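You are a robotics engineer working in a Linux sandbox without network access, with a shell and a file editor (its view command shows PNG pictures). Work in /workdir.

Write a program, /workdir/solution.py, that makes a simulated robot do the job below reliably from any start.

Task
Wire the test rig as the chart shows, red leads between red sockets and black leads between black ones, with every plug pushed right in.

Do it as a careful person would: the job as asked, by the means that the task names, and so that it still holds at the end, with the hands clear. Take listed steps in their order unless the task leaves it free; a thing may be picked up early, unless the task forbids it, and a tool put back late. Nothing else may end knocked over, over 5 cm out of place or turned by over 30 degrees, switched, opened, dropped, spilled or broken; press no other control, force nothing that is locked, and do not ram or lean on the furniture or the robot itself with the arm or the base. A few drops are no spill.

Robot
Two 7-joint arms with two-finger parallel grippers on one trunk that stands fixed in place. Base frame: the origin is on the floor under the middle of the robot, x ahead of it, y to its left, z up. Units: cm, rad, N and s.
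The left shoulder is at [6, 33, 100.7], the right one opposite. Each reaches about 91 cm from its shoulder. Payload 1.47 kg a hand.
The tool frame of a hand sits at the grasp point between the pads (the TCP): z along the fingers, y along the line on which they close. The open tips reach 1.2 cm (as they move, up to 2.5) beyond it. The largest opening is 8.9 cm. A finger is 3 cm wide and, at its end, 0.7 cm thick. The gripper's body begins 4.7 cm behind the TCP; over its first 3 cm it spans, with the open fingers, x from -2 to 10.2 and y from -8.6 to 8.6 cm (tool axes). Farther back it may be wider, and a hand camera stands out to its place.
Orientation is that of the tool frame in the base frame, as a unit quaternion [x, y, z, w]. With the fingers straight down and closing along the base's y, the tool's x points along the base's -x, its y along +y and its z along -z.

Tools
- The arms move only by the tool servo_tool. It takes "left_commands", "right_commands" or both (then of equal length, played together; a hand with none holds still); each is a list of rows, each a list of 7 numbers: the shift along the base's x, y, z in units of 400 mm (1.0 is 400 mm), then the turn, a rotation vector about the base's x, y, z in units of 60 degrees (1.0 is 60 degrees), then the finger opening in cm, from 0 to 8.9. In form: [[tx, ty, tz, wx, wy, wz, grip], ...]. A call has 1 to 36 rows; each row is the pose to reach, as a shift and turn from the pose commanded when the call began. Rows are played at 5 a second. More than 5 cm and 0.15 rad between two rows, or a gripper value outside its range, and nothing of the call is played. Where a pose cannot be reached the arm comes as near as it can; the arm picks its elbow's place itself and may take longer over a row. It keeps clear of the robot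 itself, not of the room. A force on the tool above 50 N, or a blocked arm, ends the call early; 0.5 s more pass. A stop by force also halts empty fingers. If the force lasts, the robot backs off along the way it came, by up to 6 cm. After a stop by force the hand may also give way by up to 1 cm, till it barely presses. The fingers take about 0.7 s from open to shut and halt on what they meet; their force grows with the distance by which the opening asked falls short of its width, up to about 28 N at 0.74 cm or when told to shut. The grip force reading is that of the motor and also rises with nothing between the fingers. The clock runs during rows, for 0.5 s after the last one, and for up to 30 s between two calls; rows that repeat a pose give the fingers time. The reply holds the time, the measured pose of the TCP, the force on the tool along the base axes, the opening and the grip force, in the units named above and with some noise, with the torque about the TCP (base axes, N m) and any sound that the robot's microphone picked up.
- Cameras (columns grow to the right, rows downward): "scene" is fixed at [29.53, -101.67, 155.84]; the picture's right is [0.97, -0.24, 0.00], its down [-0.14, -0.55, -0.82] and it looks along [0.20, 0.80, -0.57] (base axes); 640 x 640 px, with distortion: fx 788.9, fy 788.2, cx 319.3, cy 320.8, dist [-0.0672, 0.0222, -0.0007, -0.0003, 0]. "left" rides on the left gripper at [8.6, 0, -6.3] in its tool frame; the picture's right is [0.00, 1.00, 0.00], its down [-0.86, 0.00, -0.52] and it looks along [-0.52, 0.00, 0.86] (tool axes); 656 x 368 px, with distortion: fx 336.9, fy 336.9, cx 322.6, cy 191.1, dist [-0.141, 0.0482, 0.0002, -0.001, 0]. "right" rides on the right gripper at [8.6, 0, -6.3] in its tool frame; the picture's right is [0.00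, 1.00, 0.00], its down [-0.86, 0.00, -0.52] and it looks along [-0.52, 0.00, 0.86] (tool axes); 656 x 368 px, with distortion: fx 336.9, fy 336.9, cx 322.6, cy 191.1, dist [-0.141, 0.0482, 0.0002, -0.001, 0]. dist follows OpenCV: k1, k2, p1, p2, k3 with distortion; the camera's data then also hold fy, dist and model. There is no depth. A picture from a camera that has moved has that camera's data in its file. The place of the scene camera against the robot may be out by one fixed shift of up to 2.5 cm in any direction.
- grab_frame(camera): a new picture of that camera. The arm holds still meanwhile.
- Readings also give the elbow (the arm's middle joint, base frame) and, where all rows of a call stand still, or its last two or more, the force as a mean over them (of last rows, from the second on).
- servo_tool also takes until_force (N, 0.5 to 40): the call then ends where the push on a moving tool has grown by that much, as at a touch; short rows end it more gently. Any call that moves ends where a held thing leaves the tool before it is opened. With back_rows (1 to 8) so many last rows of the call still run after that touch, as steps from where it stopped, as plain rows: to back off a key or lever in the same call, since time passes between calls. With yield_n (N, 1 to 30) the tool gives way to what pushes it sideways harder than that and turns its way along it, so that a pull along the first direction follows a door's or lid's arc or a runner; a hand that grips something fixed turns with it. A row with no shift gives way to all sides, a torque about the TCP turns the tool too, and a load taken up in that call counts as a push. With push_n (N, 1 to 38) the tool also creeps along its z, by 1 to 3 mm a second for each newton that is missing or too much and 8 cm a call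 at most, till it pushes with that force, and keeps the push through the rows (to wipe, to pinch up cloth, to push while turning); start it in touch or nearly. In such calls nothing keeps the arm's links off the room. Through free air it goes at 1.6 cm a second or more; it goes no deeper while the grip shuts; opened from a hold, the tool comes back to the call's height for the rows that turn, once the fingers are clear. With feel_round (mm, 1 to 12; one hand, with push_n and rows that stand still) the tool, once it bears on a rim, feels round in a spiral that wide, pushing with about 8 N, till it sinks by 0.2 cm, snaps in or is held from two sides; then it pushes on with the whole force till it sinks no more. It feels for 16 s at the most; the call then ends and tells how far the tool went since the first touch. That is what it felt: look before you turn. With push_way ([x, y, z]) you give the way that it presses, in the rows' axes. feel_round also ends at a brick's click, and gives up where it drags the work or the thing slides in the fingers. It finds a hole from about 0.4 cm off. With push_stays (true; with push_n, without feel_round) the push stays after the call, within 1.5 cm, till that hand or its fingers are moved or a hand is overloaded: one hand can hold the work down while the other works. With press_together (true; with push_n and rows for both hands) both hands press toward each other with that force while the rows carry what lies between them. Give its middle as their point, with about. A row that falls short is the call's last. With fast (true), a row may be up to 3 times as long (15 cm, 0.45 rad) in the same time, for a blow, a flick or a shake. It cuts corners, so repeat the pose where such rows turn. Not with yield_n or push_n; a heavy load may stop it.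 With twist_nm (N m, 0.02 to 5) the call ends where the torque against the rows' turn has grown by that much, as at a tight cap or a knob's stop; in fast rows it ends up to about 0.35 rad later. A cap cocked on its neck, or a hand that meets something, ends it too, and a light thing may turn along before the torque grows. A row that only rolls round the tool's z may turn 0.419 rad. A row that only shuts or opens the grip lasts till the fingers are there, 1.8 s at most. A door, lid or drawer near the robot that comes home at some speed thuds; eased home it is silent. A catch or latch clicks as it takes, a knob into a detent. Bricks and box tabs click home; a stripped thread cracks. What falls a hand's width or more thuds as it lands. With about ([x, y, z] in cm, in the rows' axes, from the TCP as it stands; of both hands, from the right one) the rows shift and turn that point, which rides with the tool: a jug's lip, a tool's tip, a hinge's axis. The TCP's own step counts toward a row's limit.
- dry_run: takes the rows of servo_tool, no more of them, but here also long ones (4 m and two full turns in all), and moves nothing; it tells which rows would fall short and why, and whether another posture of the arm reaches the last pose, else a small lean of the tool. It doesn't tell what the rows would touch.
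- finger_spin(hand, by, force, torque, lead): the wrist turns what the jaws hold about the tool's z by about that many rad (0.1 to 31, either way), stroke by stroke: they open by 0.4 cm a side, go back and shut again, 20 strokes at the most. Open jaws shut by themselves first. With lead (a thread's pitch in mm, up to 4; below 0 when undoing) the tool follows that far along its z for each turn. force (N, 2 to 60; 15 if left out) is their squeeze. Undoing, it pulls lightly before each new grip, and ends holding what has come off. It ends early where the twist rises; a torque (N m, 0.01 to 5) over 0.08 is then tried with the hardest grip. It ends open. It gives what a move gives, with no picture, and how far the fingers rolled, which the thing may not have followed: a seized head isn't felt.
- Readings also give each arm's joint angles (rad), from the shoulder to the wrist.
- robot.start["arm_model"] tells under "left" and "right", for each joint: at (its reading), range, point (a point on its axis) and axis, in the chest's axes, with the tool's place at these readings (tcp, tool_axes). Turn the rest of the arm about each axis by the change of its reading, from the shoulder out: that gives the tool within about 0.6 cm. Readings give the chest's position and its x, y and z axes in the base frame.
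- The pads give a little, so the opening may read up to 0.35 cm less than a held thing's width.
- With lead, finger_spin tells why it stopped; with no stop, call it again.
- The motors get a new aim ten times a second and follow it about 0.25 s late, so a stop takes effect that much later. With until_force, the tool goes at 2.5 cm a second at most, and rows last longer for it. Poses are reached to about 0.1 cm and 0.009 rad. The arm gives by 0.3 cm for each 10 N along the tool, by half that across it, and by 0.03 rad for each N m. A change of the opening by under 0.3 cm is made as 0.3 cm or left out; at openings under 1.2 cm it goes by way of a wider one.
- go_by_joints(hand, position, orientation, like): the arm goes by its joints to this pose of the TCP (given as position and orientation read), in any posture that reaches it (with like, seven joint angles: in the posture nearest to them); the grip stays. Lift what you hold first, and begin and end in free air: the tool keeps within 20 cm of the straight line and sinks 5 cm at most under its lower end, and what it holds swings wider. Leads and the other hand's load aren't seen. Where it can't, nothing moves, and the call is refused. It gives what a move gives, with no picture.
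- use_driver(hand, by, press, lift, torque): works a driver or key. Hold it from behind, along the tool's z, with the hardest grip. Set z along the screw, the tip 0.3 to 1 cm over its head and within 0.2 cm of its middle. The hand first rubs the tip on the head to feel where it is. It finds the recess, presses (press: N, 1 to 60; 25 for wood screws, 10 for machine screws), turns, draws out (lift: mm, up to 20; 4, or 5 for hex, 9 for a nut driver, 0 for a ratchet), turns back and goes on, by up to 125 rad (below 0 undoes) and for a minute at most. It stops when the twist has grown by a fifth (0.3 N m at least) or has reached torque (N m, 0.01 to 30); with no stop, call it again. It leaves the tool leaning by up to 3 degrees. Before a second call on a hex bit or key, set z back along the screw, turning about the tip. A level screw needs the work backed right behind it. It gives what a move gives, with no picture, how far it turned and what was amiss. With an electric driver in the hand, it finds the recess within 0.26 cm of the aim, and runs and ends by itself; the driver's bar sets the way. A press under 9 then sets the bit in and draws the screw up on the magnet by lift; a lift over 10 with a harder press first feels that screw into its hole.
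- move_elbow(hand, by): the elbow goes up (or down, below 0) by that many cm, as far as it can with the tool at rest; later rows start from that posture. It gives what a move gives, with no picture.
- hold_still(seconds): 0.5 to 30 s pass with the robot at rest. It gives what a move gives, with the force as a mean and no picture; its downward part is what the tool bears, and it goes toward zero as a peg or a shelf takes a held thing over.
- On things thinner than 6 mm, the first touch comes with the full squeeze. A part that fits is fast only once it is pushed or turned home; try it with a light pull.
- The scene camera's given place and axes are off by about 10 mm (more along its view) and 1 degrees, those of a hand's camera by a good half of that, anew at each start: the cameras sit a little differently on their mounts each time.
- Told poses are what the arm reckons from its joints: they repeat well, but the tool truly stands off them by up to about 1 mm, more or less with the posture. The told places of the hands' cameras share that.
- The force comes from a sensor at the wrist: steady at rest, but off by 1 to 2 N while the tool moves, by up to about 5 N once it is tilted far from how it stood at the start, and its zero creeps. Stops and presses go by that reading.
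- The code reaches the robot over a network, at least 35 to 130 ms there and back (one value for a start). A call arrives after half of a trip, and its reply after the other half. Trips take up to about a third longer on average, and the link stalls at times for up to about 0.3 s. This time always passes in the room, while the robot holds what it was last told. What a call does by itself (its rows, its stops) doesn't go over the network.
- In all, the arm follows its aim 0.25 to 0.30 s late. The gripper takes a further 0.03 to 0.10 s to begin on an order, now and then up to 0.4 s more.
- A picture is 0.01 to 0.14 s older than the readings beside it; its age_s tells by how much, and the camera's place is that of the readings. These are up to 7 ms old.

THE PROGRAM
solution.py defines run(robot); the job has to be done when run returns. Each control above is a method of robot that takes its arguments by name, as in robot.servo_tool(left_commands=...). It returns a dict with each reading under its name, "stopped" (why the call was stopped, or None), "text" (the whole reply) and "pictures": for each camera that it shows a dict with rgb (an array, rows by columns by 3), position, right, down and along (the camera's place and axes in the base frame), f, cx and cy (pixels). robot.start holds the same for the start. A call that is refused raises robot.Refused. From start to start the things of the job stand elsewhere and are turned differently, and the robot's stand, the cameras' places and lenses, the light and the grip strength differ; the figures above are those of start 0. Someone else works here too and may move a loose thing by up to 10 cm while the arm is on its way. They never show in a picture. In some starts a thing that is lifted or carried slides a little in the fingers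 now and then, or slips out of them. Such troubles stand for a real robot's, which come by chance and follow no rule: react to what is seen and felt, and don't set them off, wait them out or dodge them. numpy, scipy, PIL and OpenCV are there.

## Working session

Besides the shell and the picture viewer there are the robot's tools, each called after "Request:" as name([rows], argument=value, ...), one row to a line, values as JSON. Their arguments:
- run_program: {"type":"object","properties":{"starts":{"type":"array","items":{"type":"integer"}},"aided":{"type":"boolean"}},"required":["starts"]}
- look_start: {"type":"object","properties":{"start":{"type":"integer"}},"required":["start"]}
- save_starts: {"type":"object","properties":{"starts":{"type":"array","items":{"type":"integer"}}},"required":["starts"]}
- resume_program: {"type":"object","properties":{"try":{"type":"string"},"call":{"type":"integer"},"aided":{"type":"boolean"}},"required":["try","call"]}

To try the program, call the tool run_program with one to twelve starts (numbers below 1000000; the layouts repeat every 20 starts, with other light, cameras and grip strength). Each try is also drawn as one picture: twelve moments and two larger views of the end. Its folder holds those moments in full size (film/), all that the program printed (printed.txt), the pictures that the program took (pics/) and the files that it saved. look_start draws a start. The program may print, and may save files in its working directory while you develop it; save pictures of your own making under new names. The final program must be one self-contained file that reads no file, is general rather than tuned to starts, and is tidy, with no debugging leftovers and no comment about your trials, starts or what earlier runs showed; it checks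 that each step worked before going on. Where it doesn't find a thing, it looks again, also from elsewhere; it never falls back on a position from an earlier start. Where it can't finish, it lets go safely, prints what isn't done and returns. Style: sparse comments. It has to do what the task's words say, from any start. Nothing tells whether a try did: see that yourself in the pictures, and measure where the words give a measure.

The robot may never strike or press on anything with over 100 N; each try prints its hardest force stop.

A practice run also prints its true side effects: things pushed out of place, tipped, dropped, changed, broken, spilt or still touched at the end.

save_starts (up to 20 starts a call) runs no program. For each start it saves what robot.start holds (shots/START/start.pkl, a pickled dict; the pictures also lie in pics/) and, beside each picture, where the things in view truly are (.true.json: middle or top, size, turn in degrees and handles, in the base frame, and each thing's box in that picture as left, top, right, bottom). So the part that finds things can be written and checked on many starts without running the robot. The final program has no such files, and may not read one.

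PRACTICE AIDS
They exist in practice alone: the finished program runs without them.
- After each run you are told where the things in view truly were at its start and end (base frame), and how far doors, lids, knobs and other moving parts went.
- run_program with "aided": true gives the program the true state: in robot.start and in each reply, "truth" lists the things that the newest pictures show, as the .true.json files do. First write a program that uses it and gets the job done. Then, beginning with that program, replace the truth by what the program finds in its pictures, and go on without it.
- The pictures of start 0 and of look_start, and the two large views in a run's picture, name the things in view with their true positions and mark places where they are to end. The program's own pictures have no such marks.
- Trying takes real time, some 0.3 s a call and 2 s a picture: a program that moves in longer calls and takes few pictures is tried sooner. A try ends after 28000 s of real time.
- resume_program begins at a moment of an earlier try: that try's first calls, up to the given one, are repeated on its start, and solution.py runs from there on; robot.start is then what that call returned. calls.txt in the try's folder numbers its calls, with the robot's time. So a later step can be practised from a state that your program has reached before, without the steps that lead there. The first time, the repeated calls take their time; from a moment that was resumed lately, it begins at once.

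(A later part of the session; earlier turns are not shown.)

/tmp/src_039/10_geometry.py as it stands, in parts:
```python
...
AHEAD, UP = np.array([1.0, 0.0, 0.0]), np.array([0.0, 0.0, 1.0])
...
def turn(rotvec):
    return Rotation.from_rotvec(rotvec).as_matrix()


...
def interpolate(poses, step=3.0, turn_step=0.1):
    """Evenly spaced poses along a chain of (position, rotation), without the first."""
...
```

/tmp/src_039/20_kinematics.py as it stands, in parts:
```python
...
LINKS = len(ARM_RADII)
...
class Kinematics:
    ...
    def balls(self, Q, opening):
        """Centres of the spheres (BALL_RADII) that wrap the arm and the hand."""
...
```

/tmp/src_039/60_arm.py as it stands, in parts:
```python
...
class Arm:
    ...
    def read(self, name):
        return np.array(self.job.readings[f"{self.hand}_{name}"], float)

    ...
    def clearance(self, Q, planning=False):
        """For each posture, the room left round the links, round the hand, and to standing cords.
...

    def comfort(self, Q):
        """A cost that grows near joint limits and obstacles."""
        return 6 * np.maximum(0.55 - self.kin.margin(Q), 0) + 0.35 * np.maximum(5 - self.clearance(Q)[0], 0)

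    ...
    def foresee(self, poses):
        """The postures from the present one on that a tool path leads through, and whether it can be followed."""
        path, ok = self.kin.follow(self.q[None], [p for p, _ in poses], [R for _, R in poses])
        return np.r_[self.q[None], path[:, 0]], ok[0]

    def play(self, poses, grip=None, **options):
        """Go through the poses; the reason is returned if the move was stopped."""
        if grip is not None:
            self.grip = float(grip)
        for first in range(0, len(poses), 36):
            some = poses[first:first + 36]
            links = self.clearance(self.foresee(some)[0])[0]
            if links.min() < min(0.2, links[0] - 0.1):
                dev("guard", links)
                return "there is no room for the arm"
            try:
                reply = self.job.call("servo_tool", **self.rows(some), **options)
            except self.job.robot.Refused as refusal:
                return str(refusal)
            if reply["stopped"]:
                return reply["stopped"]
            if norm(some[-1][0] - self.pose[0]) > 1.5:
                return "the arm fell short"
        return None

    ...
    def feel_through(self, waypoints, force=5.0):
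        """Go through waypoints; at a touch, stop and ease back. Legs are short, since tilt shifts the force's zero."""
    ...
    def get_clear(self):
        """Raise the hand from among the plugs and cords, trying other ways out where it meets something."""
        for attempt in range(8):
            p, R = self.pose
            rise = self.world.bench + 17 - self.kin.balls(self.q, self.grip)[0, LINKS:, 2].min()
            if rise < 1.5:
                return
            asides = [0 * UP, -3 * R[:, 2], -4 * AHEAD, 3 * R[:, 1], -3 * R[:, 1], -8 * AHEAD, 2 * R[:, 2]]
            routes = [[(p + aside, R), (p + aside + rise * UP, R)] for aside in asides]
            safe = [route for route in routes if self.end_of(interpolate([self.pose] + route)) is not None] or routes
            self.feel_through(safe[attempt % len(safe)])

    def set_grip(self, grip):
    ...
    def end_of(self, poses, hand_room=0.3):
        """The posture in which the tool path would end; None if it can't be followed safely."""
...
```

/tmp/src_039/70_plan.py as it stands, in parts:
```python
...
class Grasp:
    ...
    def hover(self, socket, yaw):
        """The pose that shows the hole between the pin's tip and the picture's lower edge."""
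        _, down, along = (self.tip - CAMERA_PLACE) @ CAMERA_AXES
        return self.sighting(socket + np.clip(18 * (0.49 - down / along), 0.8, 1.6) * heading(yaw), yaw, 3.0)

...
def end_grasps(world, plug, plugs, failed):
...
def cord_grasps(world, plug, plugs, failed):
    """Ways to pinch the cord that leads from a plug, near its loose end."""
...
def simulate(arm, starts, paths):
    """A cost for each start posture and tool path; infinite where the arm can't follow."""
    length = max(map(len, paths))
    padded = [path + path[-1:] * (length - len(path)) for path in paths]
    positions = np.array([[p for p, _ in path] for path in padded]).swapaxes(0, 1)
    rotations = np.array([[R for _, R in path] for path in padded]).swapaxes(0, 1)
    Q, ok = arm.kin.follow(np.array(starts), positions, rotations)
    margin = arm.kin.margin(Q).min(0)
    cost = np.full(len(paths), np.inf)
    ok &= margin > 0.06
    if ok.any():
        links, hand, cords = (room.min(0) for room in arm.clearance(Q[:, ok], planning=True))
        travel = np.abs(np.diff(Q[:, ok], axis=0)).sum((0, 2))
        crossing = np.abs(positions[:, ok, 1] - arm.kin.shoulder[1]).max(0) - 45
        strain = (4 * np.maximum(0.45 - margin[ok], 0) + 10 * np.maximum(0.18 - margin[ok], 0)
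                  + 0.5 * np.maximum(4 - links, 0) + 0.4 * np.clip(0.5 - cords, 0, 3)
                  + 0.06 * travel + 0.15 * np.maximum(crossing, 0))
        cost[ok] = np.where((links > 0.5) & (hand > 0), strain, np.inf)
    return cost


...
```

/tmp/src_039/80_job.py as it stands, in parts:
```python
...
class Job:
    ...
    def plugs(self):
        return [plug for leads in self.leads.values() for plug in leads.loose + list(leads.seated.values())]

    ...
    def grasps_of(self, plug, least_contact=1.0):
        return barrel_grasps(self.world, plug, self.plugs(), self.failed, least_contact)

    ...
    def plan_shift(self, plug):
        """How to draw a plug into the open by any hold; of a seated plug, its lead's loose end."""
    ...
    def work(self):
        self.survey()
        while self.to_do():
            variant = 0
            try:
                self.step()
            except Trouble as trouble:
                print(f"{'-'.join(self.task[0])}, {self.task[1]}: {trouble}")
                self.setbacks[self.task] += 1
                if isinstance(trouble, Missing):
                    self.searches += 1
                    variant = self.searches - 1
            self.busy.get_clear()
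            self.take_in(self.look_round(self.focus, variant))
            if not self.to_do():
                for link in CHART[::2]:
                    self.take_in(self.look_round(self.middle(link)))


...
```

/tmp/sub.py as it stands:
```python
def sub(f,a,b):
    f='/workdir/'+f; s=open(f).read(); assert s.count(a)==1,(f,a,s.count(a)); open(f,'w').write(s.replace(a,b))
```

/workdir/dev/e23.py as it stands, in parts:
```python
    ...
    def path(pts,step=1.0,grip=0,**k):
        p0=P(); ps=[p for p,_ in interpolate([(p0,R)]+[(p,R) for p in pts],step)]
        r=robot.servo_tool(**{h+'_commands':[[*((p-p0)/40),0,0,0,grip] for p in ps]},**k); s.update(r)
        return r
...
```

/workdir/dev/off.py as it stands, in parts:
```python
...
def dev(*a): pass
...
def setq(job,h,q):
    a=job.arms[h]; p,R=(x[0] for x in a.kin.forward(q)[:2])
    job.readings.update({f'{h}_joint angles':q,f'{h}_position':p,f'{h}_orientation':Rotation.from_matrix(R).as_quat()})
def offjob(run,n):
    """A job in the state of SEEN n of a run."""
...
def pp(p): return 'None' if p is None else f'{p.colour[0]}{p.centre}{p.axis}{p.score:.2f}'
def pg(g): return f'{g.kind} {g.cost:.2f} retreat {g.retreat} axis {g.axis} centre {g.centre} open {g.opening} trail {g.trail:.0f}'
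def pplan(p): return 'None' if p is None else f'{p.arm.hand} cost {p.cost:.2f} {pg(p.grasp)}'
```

```bash
cd /workdir; export OMP_NUM_THREADS=1 OPENBLAS_NUM_THREADS=1; cat dev/off.py; cat dev/tr.sh; sh dev/tr.sh 039_start208 | cut -c1-170 | sed -n 1,200p | tail -130
```

```text
import glob,pickle,time,json,sys,os
for f in sorted(glob.glob('/workdir/src/*.py')): exec(compile(open(f).read(),f,'exec'))
def dev(*a): pass
np.set_printoptions(precision=2,suppress=True,linewidth=200)
def load(path):
    d=json.load(open(path.replace('.png','.json')))
    d['rgb']=cv2.imread(path)[:,:,::-1].copy()
    return d
def loadrun(run):
    st=pickle.load(open(f'{run}/state.pkl','rb'))
    w=World(); w.wall=max(st.get('wall',0),st['sockets']['OUT','red'][1]+17)
    w.set_rig(st['sockets'],[mkview(f,st) for f in looks(run,1)] if os.path.exists(f'{run}/seen01.pkl') else [])
    return st,w
def mkview(f,st,opening=8.9):
    h='left' if 'left' in os.path.basename(f) else 'right'
    v=View(load(f),st['mounts'][h],h,opening); v.name=os.path.basename(f); return v
def draw(v,plugs=(),paths=(),w=None):
    im=v.rgb.copy()
    P=lambda x:np.clip(v.project(np.array(x))[0],-2000,2000).round().astype(np.int32)
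    for k,p in enumerate(paths):
        if p is not None and len(p):
            uv=P(p); uv=uv[uv[:,0]>-900]
            if len(uv): cv2.polylines(im,[uv],False,[(0,255,255),(0,255,0),(255,0,255),(255,255,0),(80,120,255),(255,160,0)][k%6],1)
    for p in plugs:
        a=P([p.centre-p.axis*1.35,p.centre+p.axis*1.35,p.tip])
        if (a>-900).all():
            cv2.line(im,tuple(a[0]),tuple(a[1]),(0,255,0),1); cv2.circle(im,tuple(a[2]),3,(0,0,255),1)
            cv2.putText(im,'%.2f'%p.score,tuple(a[2]+4),0,0.35,(255,255,255))
    if w:
        for m,ax,lo,hi in [(b.middle,b.axes,b.low,b.high) for b in w.units]:
            for z in (0,lo[2]):
                uv=P(m+np.array([[lo[0],lo[1],z],[hi[0],lo[1],z],[hi[0],hi[1],z],[lo[0],hi[1],z]])@ax.T)
                for q in uv: cv2.circle(im,tuple(q),2,(0,255,255),-1)
    cv2.putText(im,getattr(v,'name',''),(3,12),0,0.4,(255,255,0))
    return im
def save(ims,out,cols=2):
    ims=list(ims)
    while len(ims)%cols: ims.append(ims[0]*0)
    cv2.imwrite(out,np.vstack([np.hstack(ims[i:i+cols]) for i in range(0,len(ims),cols)])[:,:,::-1])
def looks(run,n):
    """Picture files that fed SEEN n."""
    L=open(f'{run}/log.txt').read().splitlines()
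    i=[k for k,l in enumerate(L) if l.startswith(f'SEEN {n} ')][0]
    c=int(L[i].split()[3])
    return [f'{run}/pics/'+l.split()[-1] for l in L[:i] if ' look ' in l][-min(c,8):]
class _Fake:
    class Refused(Exception): pass
    def __init__(s,S): s.start=pickle.load(open(f'/workdir/shots/{S%20}/start.pkl','rb'))
def setq(job,h,q):
    a=job.arms[h]; p,R=(x[0] for x in a.kin.forward(q)[:2])
    job.readings.update({f'{h}_joint angles':q,f'{h}_position':p,f'{h}_orientation':Rotation.from_matrix(R).as_quat()})
def offjob(run,n):
    """A job in the state of SEEN n of a run."""
    S=int(run.split('start')[-1]); job=Job(_Fake(S)); st,w=loadrun(run)
    job.world.__dict__.update(w.__dict__); w=job.world
    d=pickle.load(open(f'{run}/seen{n:02d}.pkl','rb'))
    if 'sockets' in d:
        w.wall=st['wall']
        for b in w.units:
            pl=np.array([d['sockets'][k] for k in b.local]); side=pl[0]-pl[-1]; b.put(pl.mean(0),np.arctan2(-side[0],side[1])); w.sockets.update(b.sockets())
    for h in HANDS: setq(job,h,d['q'][h]); job.arms[h].parked=d['parked'][h]; job.arms[h].mount[:]=st['mounts'][h]
    for c,L in d['leads'].items():
        by={}
        for e in L:
            p=Plug(c,e['centre'],e['axis'],e['score']); job.leads[c].loose.append(p); by[e.get('id')]=p
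            if e['port']: job.leads[c].seat(p,e['port'])
            p.cord=e['cord']
        for e in L:
            if 'id' in e: by[e['id']].mate=by.get(e['mate']); by[e['id']].surety=3
    w.arches=np.concatenate([np.zeros((0,3))]+[p.cord for p in job.plugs() if p.port and p.cord is not None])
    return job,st
def pp(p): return 'None' if p is None else f'{p.colour[0]}{p.centre}{p.axis}{p.score:.2f}'
def pg(g): return f'{g.kind} {g.cost:.2f} retreat {g.retreat} axis {g.axis} centre {g.centre} open {g.opening} trail {g.trail:.0f}'
def pplan(p): return 'None' if p is None else f'{p.arm.hand} cost {p.cost:.2f} {pg(p.grasp)}'
#!/bin/sh
# compact list of plans and troubles
awk '/^  #[0-9]/{n=$1; if ($0 ~ /leant/) printf " LEANT%s", n} /^PLAN/{printf "\n%s %s %s %s:", n, $2, substr($3,1,1), ($0 ~ /left cost/ ? "L":"R")} /^SHIFT/{printf "\n%s shift %s %s %s:", n, substr($2,1,1), ($0 ~ /left cost/ ? "L":"R"), ($0 ~ / cord /?"cord":($0 ~ / ends /?"ends":"barrel"))} /^PUSHED/{printf " %s%s", $2, ($3=="True"?"!":"")} /^PULLED/{printf " pull%s", $2} /^STROKE/{printf "~"} /^(OUT-|LOW-|HIGH-)/{sub(/^[^:]*: /,""); printf " [%s %s]", n, substr($0,1,52)} /^(The |Not done)/{printf " [%s]", $0} /^SEEN/{printf " s%s", $2} END{print ""}' runs/$1/log.txt
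 s1
#24 TWEETER r L: 1.46~~~~ 1.82! s2
#93 HIGH r R: 1.86! s3
#125 shift b R ends: s4
#157 WOOFER b R: 1.92! s5
#191 LOW b R: 1.93! s6
#228 shift b R ends: s7
#256 shift b R ends: s8
#286 TWEETER b R: 1.89! s9
#321 HIGH b R: 1.66! s10
#354 WOOFER r R: 1.86! s11
#387 LOW r R: 1.86! s12
#423 IN r L: 1.79! s13
#458 OUT r L: 1.76! s14
#496 shift b L cord: s15
#522 IN b L: [#557 a plug could not be carried to its socket (stopped i] s16
#568 IN b L: 1.50! s17
#601 shift b L cord: s18 [#631 the other end of a black lead was not found] s19 [#639 the other end of a black lead was not found] s20 [#647 the other end of a black lead
#656 shift b L cord: s22
#691 shift b L barrel: [#703 a plug is no longer where it was seen] s23 [#730 the other end of a black lead was not found] s24
#739 shift b L cord: s25
#776 shift b L barrel: [#787 the fingers closed to 0.0 cm, which is not the width] LEANT#789 s26
#813 shift b L barrel: [#828 the fingers closed to 0.0 cm, which is not the width] s27
#844 shift b L barrel: [#855 the fingers closed to 0.0 cm, which is not the width] LEANT#857 s28
#881 shift b L barrel: [#896 the fingers closed to 0.0 cm, which is not the width] s29
#912 shift b L barrel: [#923 the fingers closed to 0.0 cm, which is not the width] LEANT#925 s30
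#949 shift b L barrel: [#964 the fingers closed to 0.0 cm, which is not the width] s31
#980 shift b L barrel: [#991 the fingers closed to 0.0 cm, which is not the width] LEANT#993 s32
#1016 shift b L barrel: [#1031 the fingers closed to 0.0 cm, which is not the width] s33
#1047 shift b L barrel: [#1058 the fingers closed to 0.0 cm, which is not the width] LEANT#1060 LEANT#1061 s34
#1084 shift b L barrel: [#1099 the fingers closed to 0.0 cm, which is not the width] s35 [#1115 the other end of a black lead was not found] s36
#1123 shift b L cord: s37
#1155 shift b L cord: s38
#1183 shift b L cord: s39
#1211 shift b L cord: s40
#1239 OUT b R: 1.85! s41 s42 s43
```

```bash
cd /workdir; export OMP_NUM_THREADS=1 OPENBLAS_NUM_THREADS=1; grep -nE "^(SHIFT|OPTION|NEAR|TOUCH)" runs/039_start208/log.txt | sed -n '/SHIFT/,$p' | tail -62 | cut -c1-210 | head -48; cat > /tmp/d1.py <<'E'
exec(open('/workdir/dev/off.py').read())
job,st=offjob('runs/039_start208',26)
L=job.leads['black']
for p in L.loose: print('loose',pp(p), p.mate and p.mate.port, None if p.cord is None else len(p.cord))
end=L.seated['IN']; print(pp(end.mate), len(end.cord))
plug=end.mate
near=(job.world,plug,job.plugs(),[])
for g in cord_grasps(*near)[:4]: print('own',pg(g))
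for g in job.grasps_of(plug,0.6)[:2]+end_grasps(*near)[:3]: print(pg(g))
for g in cord_grasps(job.world,end,job.plugs(),[])[:4]: print('mate',pg(g))
print(pplan(job.plan_shift(plug)))
E
python /tmp/d1.py
```

```text
587:NEAR r[42.99  7.48 74.73][-0.2   0.98 -0.01]0.92 -> r[42.98  7.38 74.89][-0.19  0.98 -0.01]0.94
589:TOUCH True [-0.23  0.12  1.  ]
643:NEAR r[37.73  7.79 74.85][-0.4   0.91 -0.07]0.94 -> r[37.72  7.78 74.88][-0.4   0.92 -0.01]0.94
645:TOUCH True [ 0.03 -0.15  1.  ]
696:NEAR r[32.2  52.2  74.92][-0.17  0.99  0.03]0.83 -> r[32.14 52.08 74.76][-0.17  0.99  0.02]0.92
698:TOUCH True [-0.05 -0.09  1.  ]
745:NEAR r[33.27 41.79 74.95][-0.48  0.88 -0.01]0.93 -> r[33.32 41.64 74.76][-0.49  0.87  0.01]0.92
747:TOUCH True [ 0.03 -0.15  1.  ]
791:SHIFT b[46.25 42.74 74.68][-0.28  0.96 -0.01]0.84 left cost 3.56 grasp 3.46 cord retreat [-0.13  0.65  0.75] axis [ 1. -0. -0.] centre [-0.5  -0.    1.52] open 3.0
797:TOUCH False [-0.03  0.99  0.  ]
837:NEAR b[46.07 32.14 75.06][ 0.6  -0.74 -0.31]0.65 -> b[46.06 32.27 75.41][ 0.57 -0.73 -0.37]0.51
839:TOUCH False [-0.03  0.93  0.  ]
903:NEAR b[42.42 22.36 74.66][ 0.32 -0.95  0.02]0.80 -> b[42.37 22.48 74.83][ 0.32 -0.94 -0.07]0.82
905:TOUCH True [-0.3   0.15  1.  ]
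941:SHIFT b[49.39 38.18 74.62][0.29 0.96 0.01]0.69 left cost 6.35 grasp 6.27 cord retreat [-0.62 -0.52  0.58] axis [1. 0. 0.] centre [-0.5  -0.    1.52] open 3.0
948:TOUCH False [0.03 0.99 0.  ]
1020:SHIFT b[49.33 39.04 75.15][ 0.27  0.94 -0.23]0.75 left cost 2.34 grasp 2.19 cord retreat [-0.42  0.44  0.79] axis [ 1. -0. -0.] centre [-0.5   0.    1.52] open 3.0
1026:TOUCH False [0.04 0.36 0.  ]
1070:SHIFT b[49.07 40.85 75.92][ 0.23  0.85 -0.48]0.67 left cost 6.17 grasp 5.82 barrel retreat [-0.68  0.49  0.55] axis [-0.92 -0.    0.39] centre [-0.3  -0.    2.79] open 1.9
1082:NEAR b[49.07 40.85 75.92][ 0.23  0.85 -0.48]0.67 -> None
1138:SHIFT b[49.14 40.92 74.61][0.26 0.97 0.02]0.65 left cost 5.21 grasp 5.08 cord retreat [-0.59  0.17  0.79] axis [ 1.  0. -0.] centre [-0.5  -0.    1.52] open 3.0
1145:TOUCH False [-0.04  0.99  0.  ]
1188:SHIFT b[48.98 40.93 75.65][ 0.21  0.87 -0.45]0.73 left cost 7.79 grasp 7.31 barrel retreat [-0.7   0.46  0.55] axis [-0.96  0.    0.28] centre [-0.4  -0.    2.72] open 1.9
1196:NEAR b[48.98 40.93 75.65][ 0.21  0.87 -0.45]0.73 -> None
1198:TOUCH False [0.07 0.15 0.  ]
1240:SHIFT b[48.99 40.93 75.65][ 0.2   0.85 -0.49]0.74 left cost 9.05 grasp 8.69 barrel retreat [-0.69  0.47  0.54] axis [-0.92 -0.    0.39] centre [-0.35 -0.    2.68] open 1.9
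1252:NEAR b[48.99 40.93 75.65][ 0.2   0.85 -0.49]0.74 -> None
1254:TOUCH False [0.06 0.18 0.  ]
1279:SHIFT b[49.   40.97 75.67][ 0.21  0.86 -0.46]0.73 left cost 11.27 grasp 10.79 barrel retreat [-0.7   0.46  0.55] axis [-0.96 -0.    0.28] centre [-0.4   0.    2.72] open 1.9
1287:NEAR b[49.   40.97 75.67][ 0.21  0.86 -0.46]0.73 -> None
1289:TOUCH False [0.02 0.12 0.  ]
1331:SHIFT b[49.04 40.9  75.86][ 0.2   0.85 -0.48]0.73 left cost 12.75 grasp 12.38 barrel retreat [-0.69  0.47  0.55] axis [-0.92  0.    0.39] centre [-0.3   0.    2.79] open 1.9
1343:NEAR b[49.04 40.9  75.86][ 0.2   0.85 -0.48]0.73 -> None
1345:TOUCH False [0.03 0.24 0.  ]
1370:SHIFT b[49.04 40.9  75.86][ 0.2   0.85 -0.48]0.73 left cost 14.42 grasp 13.96 barrel retreat [-0.69  0.47  0.55] axis [-0.96  0.    0.28] centre [-0.4  -0.    2.72] open 1.9
1378:NEAR b[49.04 40.9  75.86][ 0.2   0.85 -0.48]0.73 -> None
1380:TOUCH False [0.04 0.06 0.  ]
1422:SHIFT b[49.04 40.9  75.86][ 0.2   0.85 -0.48]0.73 left cost 15.79 grasp 15.43 barrel retreat [-0.69  0.47  0.55] axis [-0.92  0.    0.39] centre [-0.35  0.    2.68] open 1.9
1434:NEAR b[49.04 40.9  75.86][ 0.2   0.85 -0.48]0.73 -> None
1436:TOUCH False [-0.01  0.12  0.  ]
1461:SHIFT b[49.04 40.9  75.86][ 0.2   0.85 -0.48]0.73 left cost 17.41 grasp 16.95 barrel retreat [-0.69  0.47  0.55] axis [-0.96  0.    0.28] centre [-0.4  -0.    2.72] open 1.9
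1469:NEAR b[49.04 40.9  75.86][ 0.2   0.85 -0.48]0.73 -> None
1471:TOUCH False [-0.01  0.06  0.  ]
1512:SHIFT b[49.04 40.9  75.86][ 0.2   0.85 -0.48]0.73 left cost 18.79 grasp 18.43 barrel retreat [-0.69  0.47  0.55] axis [-0.92  0.    0.39] centre [-0.35  0.    2.68] open 1.9
1524:NEAR b[49.04 40.9  75.86][ 0.2   0.85 -0.48]0.73 -> None
1526:TOUCH False [-0.02  0.12  0.  ]
1551:SHIFT b[49.04 40.9  75.86][ 0.2   0.85 -0.48]0.73 left cost 20.41 grasp 19.95 barrel retreat [-0.69  0.47  0.55] axis [-0.96  0.    0.28] centre [-0.4  -0.    2.72] open 1.9
1559:NEAR b[49.04 40.9  75.86][ 0.2   0.85 -0.48]0.73 -> None
loose b[48.99 40.93 75.65][ 0.2   0.85 -0.49]0.74 IN 46
b[48.99 40.93 75.65][ 0.2   0.85 -0.49]0.74 46
barrel 5.99 retreat [-0.69  0.47  0.54] axis [-0.92 -0.    0.39] centre [-0.35 -0.    2.68] open 1.9 trail 0
barrel 6.42 retreat [-0.69  0.47  0.54] axis [-0.96  0.    0.28] centre [-0.4   0.    2.72] open 1.9 trail 0
mate cord 14.75 retreat [-0.97  0.02  0.26] axis [-1. -0. -0.] centre [-0.5   0.    1.52] open 3.0 trail 6
left cost 6.36 barrel 5.99 retreat [-0.69  0.47  0.54] axis [-0.92 -0.    0.39] centre [-0.35 -0.    2.68] open 1.9 trail 0
```

```bash
cd /workdir; python - <<'E'
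import cv2
a=cv2.imread('runs/039_start208/seen26.jpg'); print(a.shape)
cv2.imwrite('v/a.png',a)
E
grep -n "^SEEN 3[5-9]\|^SEEN 4[01]" runs/039_start208/log.txt; grep -nE "^SHIFT" runs/039_start208/log.txt | tail -5 | cut -c1-200
```

```text
(736, 1312, 3)
1639:SEEN 35 views 4 bench 74.07
1653:SEEN 36 views 4 bench 74.07
1695:SEEN 37 views 4 bench 74.07
1731:SEEN 38 views 4 bench 74.07
1766:SEEN 39 views 4 bench 74.07
1802:SEEN 40 views 4 bench 74.07
1855:SEEN 41 views 4 bench 74.07
1604:SHIFT b[49.04 40.9  75.86][ 0.2   0.85 -0.48]0.73 left cost 21.79 grasp 21.43 barrel retreat [-0.69  0.47  0.55] axis [-0.92  0.    0.39] centre [-0.35  0.    2.68] open 1.9
1658:SHIFT b[49.   40.92 74.71][ 0.23  0.97 -0.01]0.85 left cost 4.68 grasp 4.57 cord retreat [-0.49 -0.3   0.82] axis [-1. -0.  0.] centre [-0.5   0.    1.52] open 3.0
1699:SHIFT b[49.56 38.08 74.67][ 0.21  0.98 -0.03]0.60 left cost 4.15 grasp 4.07 cord retreat [-0.  0.  1.] axis [-1.  0. -0.] centre [-0.5  -0.    2.38] open 2.0
1735:SHIFT b[48.02 34.05 74.74][0.27 0.96 0.  ]0.66 left cost 4.59 grasp 4.34 cord retreat [-0.57 -0.1   0.81] axis [ 1.  0. -0.] centre [-0.5  -0.    1.52] open 3.0
1770:SHIFT b[48.73 40.51 74.64][0.41 0.91 0.01]0.74 left cost 4.64 grasp 3.85 cord retreat [-0.  0.  1.] axis [-1.  0.  0.] centre [-0.5  -0.    2.38] open 2.0
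```

View /workdir/v/a.png

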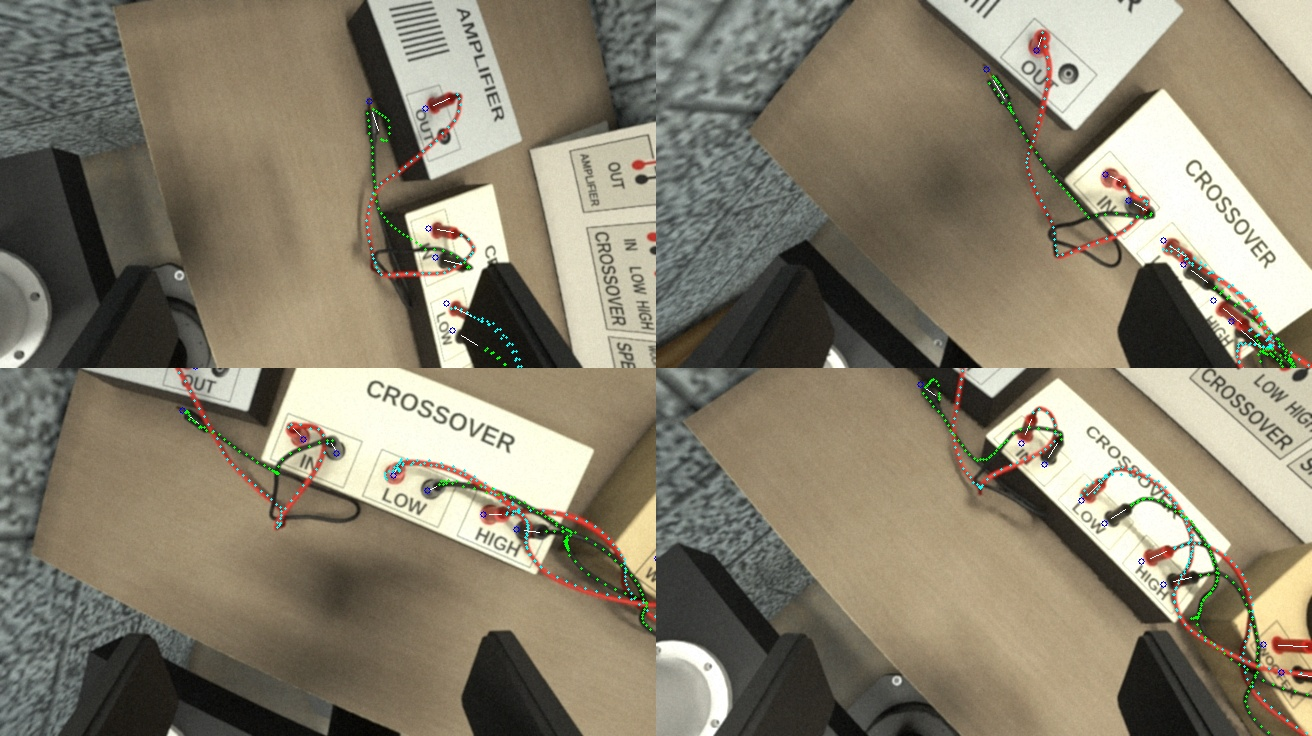

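```bash
cd /workdir; export OMP_NUM_THREADS=1 OPENBLAS_NUM_THREADS=1; cat src/20_kinematics.py | sed -n 1,100p; sed -n 1188,1206p runs/039_start208/log.txt | cut -c1-260
```

```text
# ---------------------------------------------------------------- arm model

# Spheres (x, y, z, radius) that wrap the hand, in the tool frame; a finger's y counts from its pad.
BODY_BALLS = np.array(
    [[0, 0, -15, 4.2], [0, 1.6, -11, 3.4], [0, -1.6, -11, 3.4], [8.8, 0, -7.5, 2.0], [5.6, 0, -10.2, 0.9]]
    + [[0.3, y, -7, 2.5] for y in (-2.5, 0, 2.5)] + [[x, y, -5.5, 0.9] for x in (-1.3, 1.8) for y in (-4, 4)]
    + [[-4.2, y, z, 1.4] for y in (-0.6, 0.6) for z in (-8.7, -10.5)])
FINGER_BALLS = np.array(
    [[0, 4.1, -4.2, 0.9], [0, 3.5, -5.6, 0.9], [0, 0.7, -0.4, 0.7], [0, 0.7, 1.1, 0.7]]
    + [[x, y, z, 0.75] for x in (-0.6, 0.6) for y, z in ((3.0, -3.3), (2.0, -2.6), (1.05, -1.8))]
    + [[x, 0.35, z, 0.35] for x in (-1.15, 1.15) for z in (-0.7, 0.75, FINGER_TIP - 0.35)])
ARM_RADII = np.array([6.5, 6.5, 5.5, 5.5, 5.5, 5.0, 5.0, 5.0, 4.8, 4.4, 4.4, 4.4, 4.4, 4.4])
LINKS = len(ARM_RADII)


def hand_balls(opening):
    finger = FINGER_BALLS + [0, opening / 2, 0, 0]
    return np.r_[BODY_BALLS, finger, finger * [1, -1, 1, 1]]


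BALL_RADII = np.r_[ARM_RADII, hand_balls(0)[:, 3]]


class Kinematics:
    def __init__(self, model, chest):
        self.at = np.array(model["at"])
        self.low, self.high = np.array(model["range"]).T
        self.points = np.array(model["point"]) + chest
        self.axes = unit(model["axis"])
        self.tcp = np.array(model["tcp"]) + chest
        self.tool = frame(np.array(model["tool_axes"][2]), np.array(model["tool_axes"][0]))
        self.skew = np.array([np.cross(np.eye(3), a) for a in self.axes])
        self.shoulder = self.points[0]
        self.sense = np.sign(self.axes[0, 2])

    def forward(self, Q):
        Q = np.atleast_2d(Q) - self.at
        R, t = np.tile(np.eye(3), (len(Q), 1, 1)), np.zeros((len(Q), 3))
        points, axes = np.empty((len(Q), 7, 3)), np.empty((len(Q), 7, 3))
        for i, K in enumerate(self.skew):
            points[:, i], axes[:, i] = R @ self.points[i] + t, R @ self.axes[i]
            angle = Q[:, i, None, None]
            R = R @ (np.eye(3) + np.sin(angle) * K + (1 - np.cos(angle)) * (K @ K))
            t = points[:, i] - R @ self.points[i]
        return R @ self.tcp + t, R @ self.tool, points, axes

    def step(self, Q, p, R, damping=1e-5):
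        """The least joint motion toward a pose, as the controller makes it, and the pose error."""
        p0, R0, points, axes = self.forward(Q)
        J = np.concatenate([np.cross(axes, p0[:, None] - points) / 50, axes], 2)
        error = np.c_[(p - p0) / 50, turn_between(R0, R)]
        normal = np.swapaxes(J, 1, 2) @ J + damping * np.eye(6)
        return (J @ np.linalg.solve(normal, error[..., None]))[..., 0], norm(error)

    def solve(self, seeds, p, R, margin=0.2):
        """Postures that reach the pose, one from each seed, and which of them succeeded."""
        Q = np.array(seeds, float)
        for i in range(45):
            dq, error = self.step(Q, p, R, 1e-2 if i < 12 else 1e-4)
            dq *= np.minimum(1, 0.4 / np.maximum(np.abs(dq).max(1), 1e-9))[:, None]
            Q = np.clip(Q + dq, self.low + margin, self.high - margin)
        return Q, error < 1e-3

    def follow(self, Q, positions, rotations):
        """Joint paths for tool paths, indexed by step and then by candidate."""
        path, ok = [], np.ones(len(Q), bool)
        for p, R in zip(positions, rotations):
            before = Q
            for _ in range(3):
                dq, error = self.step(Q, p, R)
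                Q = Q + np.clip(dq, -0.3, 0.3)
            ok &= (error < 5e-3) & (np.abs(Q - before).max(1) < 0.4)
            path.append(Q)
        return np.array(path), ok

    def margin(self, Q):
        """Room to the joint limits and to a stretched elbow."""
        return np.minimum(np.minimum(Q - self.low, self.high - Q).min(-1), Q[..., 3] - 0.6)

    def seeds(self, p):
        yaw = np.arctan2(p[1] - self.shoulder[1], p[0] - self.shoulder[0])
        wrists = [(0, 0.8, 0), (0, 0.8, 2), (0, 0.8, -2), (0, -0.8, 0), (2, 1, -2), (-2, 1, 2)]
        mirror = np.array([self.sense, 1, self.sense, 1, self.sense, 1, self.sense])
        return mirror * np.array([[yaw + swing, lean, -0.8 * swing, 2.0, *wrist] for wrist in wrists
                                  for swing, lean in ((0, 0.3), (0.7, 0.7), (-0.7, 0.7), (1.3, 0.5), (-1.3, 0.5))])

    def balls(self, Q, opening):
        """Centres of the spheres (BALL_RADII) that wrap the arm and the hand."""
        p, R, points, axes = self.forward(Q)
        upper, elbow, wrist = points[:, 2], points[:, 3], points[:, 4]
        fore, neck = axes[:, 4] * self.sense, p - 24.7 * R[:, :, 2]
        arm = [0.5 * (upper + self.shoulder), 0.8 * upper + 0.2 * self.shoulder,
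               elbow + 7.5 * axes[:, 3], elbow - 3 * axes[:, 3],
               wrist - 28 * fore + 5 * axes[:, 3], wrist - 26 * fore, wrist - 20 * fore, wrist - 14 * fore,
               wrist - 7 * fore, wrist, wrist + 4 * axes[:, 5], wrist - 4 * axes[:, 5],
               neck, neck + 5 * R[:, :, 2]]
        hand = p[:, None] + hand_balls(opening)[:, :3] @ np.swapaxes(R, 1, 2)
        return np.concatenate([np.stack(arm, 1), hand], 1)


SHIFT b[48.98 40.93 75.65][ 0.21  0.87 -0.45]0.73 left cost 7.79 grasp 7.31 barrel retreat [-0.7   0.46  0.55] axis [-0.96  0.    0.28] centre [-0.4  -0.    2.72] open 1.9
  #777 servo left n1  t1788.4 real3170 p[30.21, 17.23, 100.71] F[0.8, -0.3, 0.8] w1.87 q[-0.11 -1.26  0.97  2.66  0.25  1.16  1.27]   
  #778 go_by left n0  t1789.8 real3171 p[35.9, 15.49, 101.22] F[0.0, 0.0, 0.3] w1.87 q[-0.08 -0.93  0.45  2.72  0.73  0.93  1.72] dq 0.01  
  #779 go_by left n0  t1791.2 real3172 p[44.18, 27.11, 98.06] F[0.3, 0.1, -0.1] w1.87 q[-0.06 -0.6  -0.07  2.79  1.23  0.72  2.16] dq 0.01  
  #780 go_by left n0  t1792.6 real3172 p[39.29, 46.16, 83.56] F[-0.3, 0.3, -0.2] w1.87 q[-0.03 -0.27 -0.58  2.86  1.72  0.49  2.61] dq 0.01  
  #781 look left 842_left.png
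  #782 servo left n3 {'until_force': 4} t1796.3 real3174 p[44.65, 42.6, 79.59] F[0.1, -0.1, 0.3] w1.87 q[ 0.09  0.04 -0.48  2.72  2.14  0.6   2.4 ]   
  #783 look left 844_left.png
NEAR b[48.98 40.93 75.65][ 0.21  0.87 -0.45]0.73 -> None
  #784 servo left n6 {'until_force': 3} t1799.2 real3177 p[46.95, 41.16, 77.57] F[0.3, -0.2, 0.2] w1.87 q[ 0.12  0.17 -0.44  2.65  2.25  0.65  2.37]   
TOUCH False [0.07 0.15 0.  ]
  #785 servo left n1  t1800.2 real3177 p[46.95, 41.17, 77.57] F[0.5, -0.1, 0.3] w0.0 q[ 0.12  0.17 -0.44  2.65  2.25  0.65  2.37]   
  #786 servo left n1  t1801.3 real3178 p[46.95, 41.17, 77.57] F[0.2, 0.0, 0.3] w1.87 q[ 0.12  0.17 -0.44  2.65  2.25  0.65  2.37]   
  #787 servo left n2 {'until_force': 5} t1803.9 real3179 p[44.37, 41.97, 81.76] F[0.8, -0.3, 0.6] w1.87 q[ 0.09 -0.07 -0.46  2.75  2.09  0.52  2.47]   
OUT-IN, black: the fingers closed to 0.0 cm, which is not the width of the barrel
  #788 servo left n1 {'until_force': 5.0} t1804.7 real3179 p[44.36, 41.96, 81.74] F[0.3, -0.2, 0.0] w1.87 q[ 0.09 -0.07 -0.46  2.75  2.09  0.52  2.47]   
  #789 servo left n8 {'until_force': 5.0} t1810.2 real3182 p[44.25, 40.76, 89.27] F[0.1, -0.1, 0.1] w1.87 q[ 0.76 -0.61 -0.96  2.72  1.97 -0.07  2.52]  stopped in row 6 (left hand): the arm was blocked (forearm on something outside); the commanded pose is now 
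  #790 servo left n4 {'until_force': 5.0} t1811.6 real3182 p[44.26, 41.09, 87.36] F[0.6, 0.1, 0.3] w1.87 q[ 0.72 -0.5  -0.98  2.72  2.02  0.06  2.47]   
GUARD [ 2.67  1.38 -0.16 -2.04]
```

```bash
cd /workdir; export OMP_NUM_THREADS=1 OPENBLAS_NUM_THREADS=1; cat > /tmp/e1.py <<'E'
exec(open('/tmp/sub.py').read())
sub('src/70_plan.py',"np.clip(18 * (0.49 - down / along), 0.8, 1.6)","np.clip(18 * (0.47 - down / along), 0.58, 1.6)")
sub('src/70_plan.py',"    ok &= margin > 0.06\n","    ok &= margin > (0.13 if arm.beside_wall() else 0.06)\n")
sub('src/20_kinematics.py',"[6.5, 6.5, 5.5, 5.5, 5.5, 5.0,","[6.5, 6.5, 5.5, 5.5, 6.5, 5.0,")
sub('src/60_arm.py','''    def comfort(self, Q):''','''    def beside_wall(self):
        return self.kin.shoulder[1] > self.world.wall - 35

    def comfort(self, Q):''')
sub('src/60_arm.py','''            links = self.clearance(self.foresee(some)[0])[0]
            if links.min() < min(0.2, links[0] - 0.1):
                dev("guard", links)
''','''            path = self.foresee(some)[0]
            links, margin = self.clearance(path)[0], self.kin.margin(path)
            # To keep a joint off its limit, the controller swings the elbow out without warning.
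            swings = self.beside_wall() and margin.min() < min(0.08, margin[0] - 0.05)
            if swings or links.min() < min(0.2, links[0] - 0.1):
                dev("guard", np.r_[links, margin])
''')
sub('src/60_arm.py','''            routes = [[(p + aside, R), (p + aside + rise * UP, R)] for aside in asides]
            safe = [route for route in routes if self.end_of(interpolate([self.pose] + route)) is not None] or routes
            self.feel_through(safe[attempt % len(safe)])
''','''            dip = np.cross(R[:, 2], -UP)
            routes = [[(p + aside, R), (p + aside + rise * UP, turn(twist) @ R)]
                      for twist in (0 * UP, 0.5 * dip, dip, 0.6 * R[:, 2], -0.6 * R[:, 2]) for aside in asides]
            safe = (route for route in routes if self.end_of(interpolate([self.pose] + route)) is not None)
            safe = list(itertools.islice(safe, attempt + 1)) or routes
            self.feel_through(safe[attempt % len(safe)])
''')
sub('src/80_job.py','''                    variant = self.searches - 1
''','''                    variant = self.searches - 1
                elif self.failed:
                    variant = (len(self.failed) - 1) % 5
''')
E
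python /tmp/e1.py; cat > /tmp/d2.py <<'E'
exec(open('/workdir/dev/off.py').read())
job,st=offjob('runs/039_start208',25)
arm=job.left; arm.grip=1.9
print(job.world.wall, arm.beside_wall(), job.right.beside_wall())
setq(job,'left',np.array([0.09,-0.07,-0.46,2.75,2.09,0.52,2.47]))
p,R=arm.pose
print(p,R)
rise = job.world.bench + 17 - arm.kin.balls(arm.q, arm.grip)[0, LINKS:, 2].min()
asides = [0 * UP, -3 * R[:, 2], -4 * AHEAD, 3 * R[:, 1], -3 * R[:, 1], -8 * AHEAD, 2 * R[:, 2]]
dip = np.cross(R[:, 2], -UP)
for k,twist in enumerate((0 * UP, 0.5 * dip, dip, 0.6 * R[:, 2], -0.6 * R[:, 2])):
  for j,aside in enumerate(asides):
    route=[(p + aside, R), (p + aside + rise * UP, turn(twist) @ R)]
    poses=interpolate([arm.pose]+route); path,ok=arm.foresee(poses)
    l,h,c=arm.clearance(path)
    print(k,j,ok,'margin %.2f links %.1f hand %.1f cords %.1f'%(arm.kin.margin(path).min(),l.min(),h.min(),c.min()),path[-1],arm.end_of(poses) is not None)
E
python /tmp/d2.py
```

```text
58.70411139445143 True False
[44.34 41.91 81.63] [[-0.01 -0.69  0.72]
 [-0.96 -0.2  -0.2 ]
 [ 0.29 -0.7  -0.66]]
0 0 True margin -0.32 links 7.3 hand 2.9 cords 4.6 [ 0.07 -0.56 -0.36  2.85  1.26  0.25  3.37] False
0 1 True margin -0.51 links 5.5 hand 2.9 cords 4.6 [-0.12 -0.69 -0.26  2.91  1.03  0.37  3.57] False
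0 2 True margin -0.46 links 3.5 hand 2.9 cords 4.6 [-0.11 -0.75 -0.28  2.99  1.06  0.34  3.52] False
0 3 True margin -0.20 links 5.3 hand 2.9 cords 4.6 [ 0.11 -0.6  -0.39  2.91  1.36  0.21  3.26] False
0 4 True margin -0.42 links 6.7 hand 2.4 cords 4.2 [ 0.04 -0.51 -0.33  2.77  1.17  0.29  3.47] False
0 5 True margin -0.55 links -0.1 hand 2.9 cords 4.6 [-0.37 -0.96 -0.19  3.1   0.92  0.54  3.6 ] False
0 6 True margin -0.14 links 7.3 hand 1.4 cords 3.0 [ 0.15 -0.45 -0.39  2.78  1.46  0.24  3.19] False
1 0 False margin -1.06 links 7.3 hand 2.9 cords 4.6 [-0.33 -0.46  0.03  2.71  0.53  0.55  4.12] False
1 1 False margin -1.04 links 6.7 hand 2.9 cords 4.6 [-0.43 -0.58  0.06  2.73  0.52  0.66  4.1 ] False
1 2 False margin -1.00 links 5.6 hand 2.9 cords 4.6 [-0.45 -0.63  0.09  2.81  0.58  0.64  4.05] False
1 3 False margin -1.00 links 7.3 hand 2.9 cords 4.6 [-0.35 -0.5   0.06  2.8   0.6   0.51  4.05] False
1 4 False margin -1.12 links 6.7 hand 2.4 cords 4.2 [-0.3  -0.42 -0.01  2.62  0.47  0.59  4.17] False
1 5 False margin -0.93 links 1.4 hand 2.9 cords 4.6 [-0.57 -0.81  0.13  2.9   0.61  0.77  3.98] False
1 6 False margin -1.07 links 7.3 hand 1.4 cords 3.0 [-0.25 -0.38 -0.02  2.69  0.53  0.47  4.13] False
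2 0 False margin -1.44 links 7.3 hand 2.9 cords 4.6 [-0.42 -0.29  0.16  2.44  0.12  0.9   4.49] False
2 1 False margin -1.37 links 6.7 hand 2.9 cords 4.6 [-0.53 -0.39  0.23  2.46  0.17  0.98  4.42] False
2 2 False margin -1.34 links 6.2 hand 2.9 cords 4.6 [-0.58 -0.44  0.28  2.56  0.21  0.94  4.39] False
2 3 False margin -1.40 links 7.3 hand 2.9 cords 4.6 [-0.48 -0.34  0.23  2.55  0.17  0.84  4.46] False
2 4 False margin -1.46 links 6.7 hand 2.4 cords 4.2 [-0.36 -0.23  0.1   2.33  0.09  0.96  4.52] False
2 5 False margin -1.23 links 2.1 hand 2.9 cords 4.6 [-0.68 -0.61  0.34  2.66  0.3   1.    4.28] False
2 6 False margin -1.48 links 7.3 hand 1.4 cords 3.0 [-0.32 -0.22  0.08  2.42  0.09  0.85  4.54] False
3 0 True margin 0.29 links 7.3 hand 2.9 cords 4.6 [ 0.05 -0.55 -0.34  2.84  1.27  0.27  2.76] True
3 1 True margin 0.08 links 5.5 hand 2.9 cords 4.6 [-0.11 -0.7  -0.27  2.91  1.02  0.36  2.97] False
3 2 True margin 0.14 links 3.5 hand 2.9 cords 4.6 [-0.11 -0.75 -0.28  2.99  1.07  0.34  2.91] True
3 3 True margin 0.25 links 5.4 hand 2.9 cords 4.6 [ 0.07 -0.59 -0.36  2.91  1.38  0.23  2.64] True
3 4 True margin 0.19 links 6.7 hand 2.4 cords 4.2 [ 0.03 -0.51 -0.32  2.77  1.18  0.3   2.87] True
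3 5 True margin 0.03 links -0.1 hand 2.9 cords 4.6 [-0.34 -0.97 -0.22  3.11  0.88  0.52  3.03] False
3 6 True margin 0.38 links 7.3 hand 1.4 cords 3.0 [ 0.12 -0.45 -0.37  2.78  1.47  0.25  2.59] True
4 0 True margin -0.92 links 7.3 hand 2.9 cords 4.6 [ 0.08 -0.56 -0.36  2.85  1.25  0.25  3.98] False
4 1 True margin -1.10 links 5.5 hand 2.9 cords 4.6 [-0.14 -0.69 -0.24  2.9   1.05  0.38  4.15] False
4 2 True margin -1.04 links 3.5 hand 2.9 cords 4.6 [-0.13 -0.74 -0.25  2.98  1.09  0.35  4.1 ] False
4 3 True margin -0.81 links 5.3 hand 2.9 cords 4.6 [ 0.13 -0.61 -0.41  2.92  1.34  0.2   3.86] False
4 4 True margin -1.01 links 6.7 hand 2.4 cords 4.2 [ 0.03 -0.51 -0.32  2.77  1.18  0.3   4.07] False
4 5 True margin -1.11 links -0.1 hand 2.9 cords 4.6 [-0.41 -0.95 -0.14  3.1   0.97  0.57  4.17] False
4 6 True margin -0.74 links 7.3 hand 1.4 cords 3.0 [ 0.17 -0.46 -0.41  2.78  1.46  0.23  3.79] False
```

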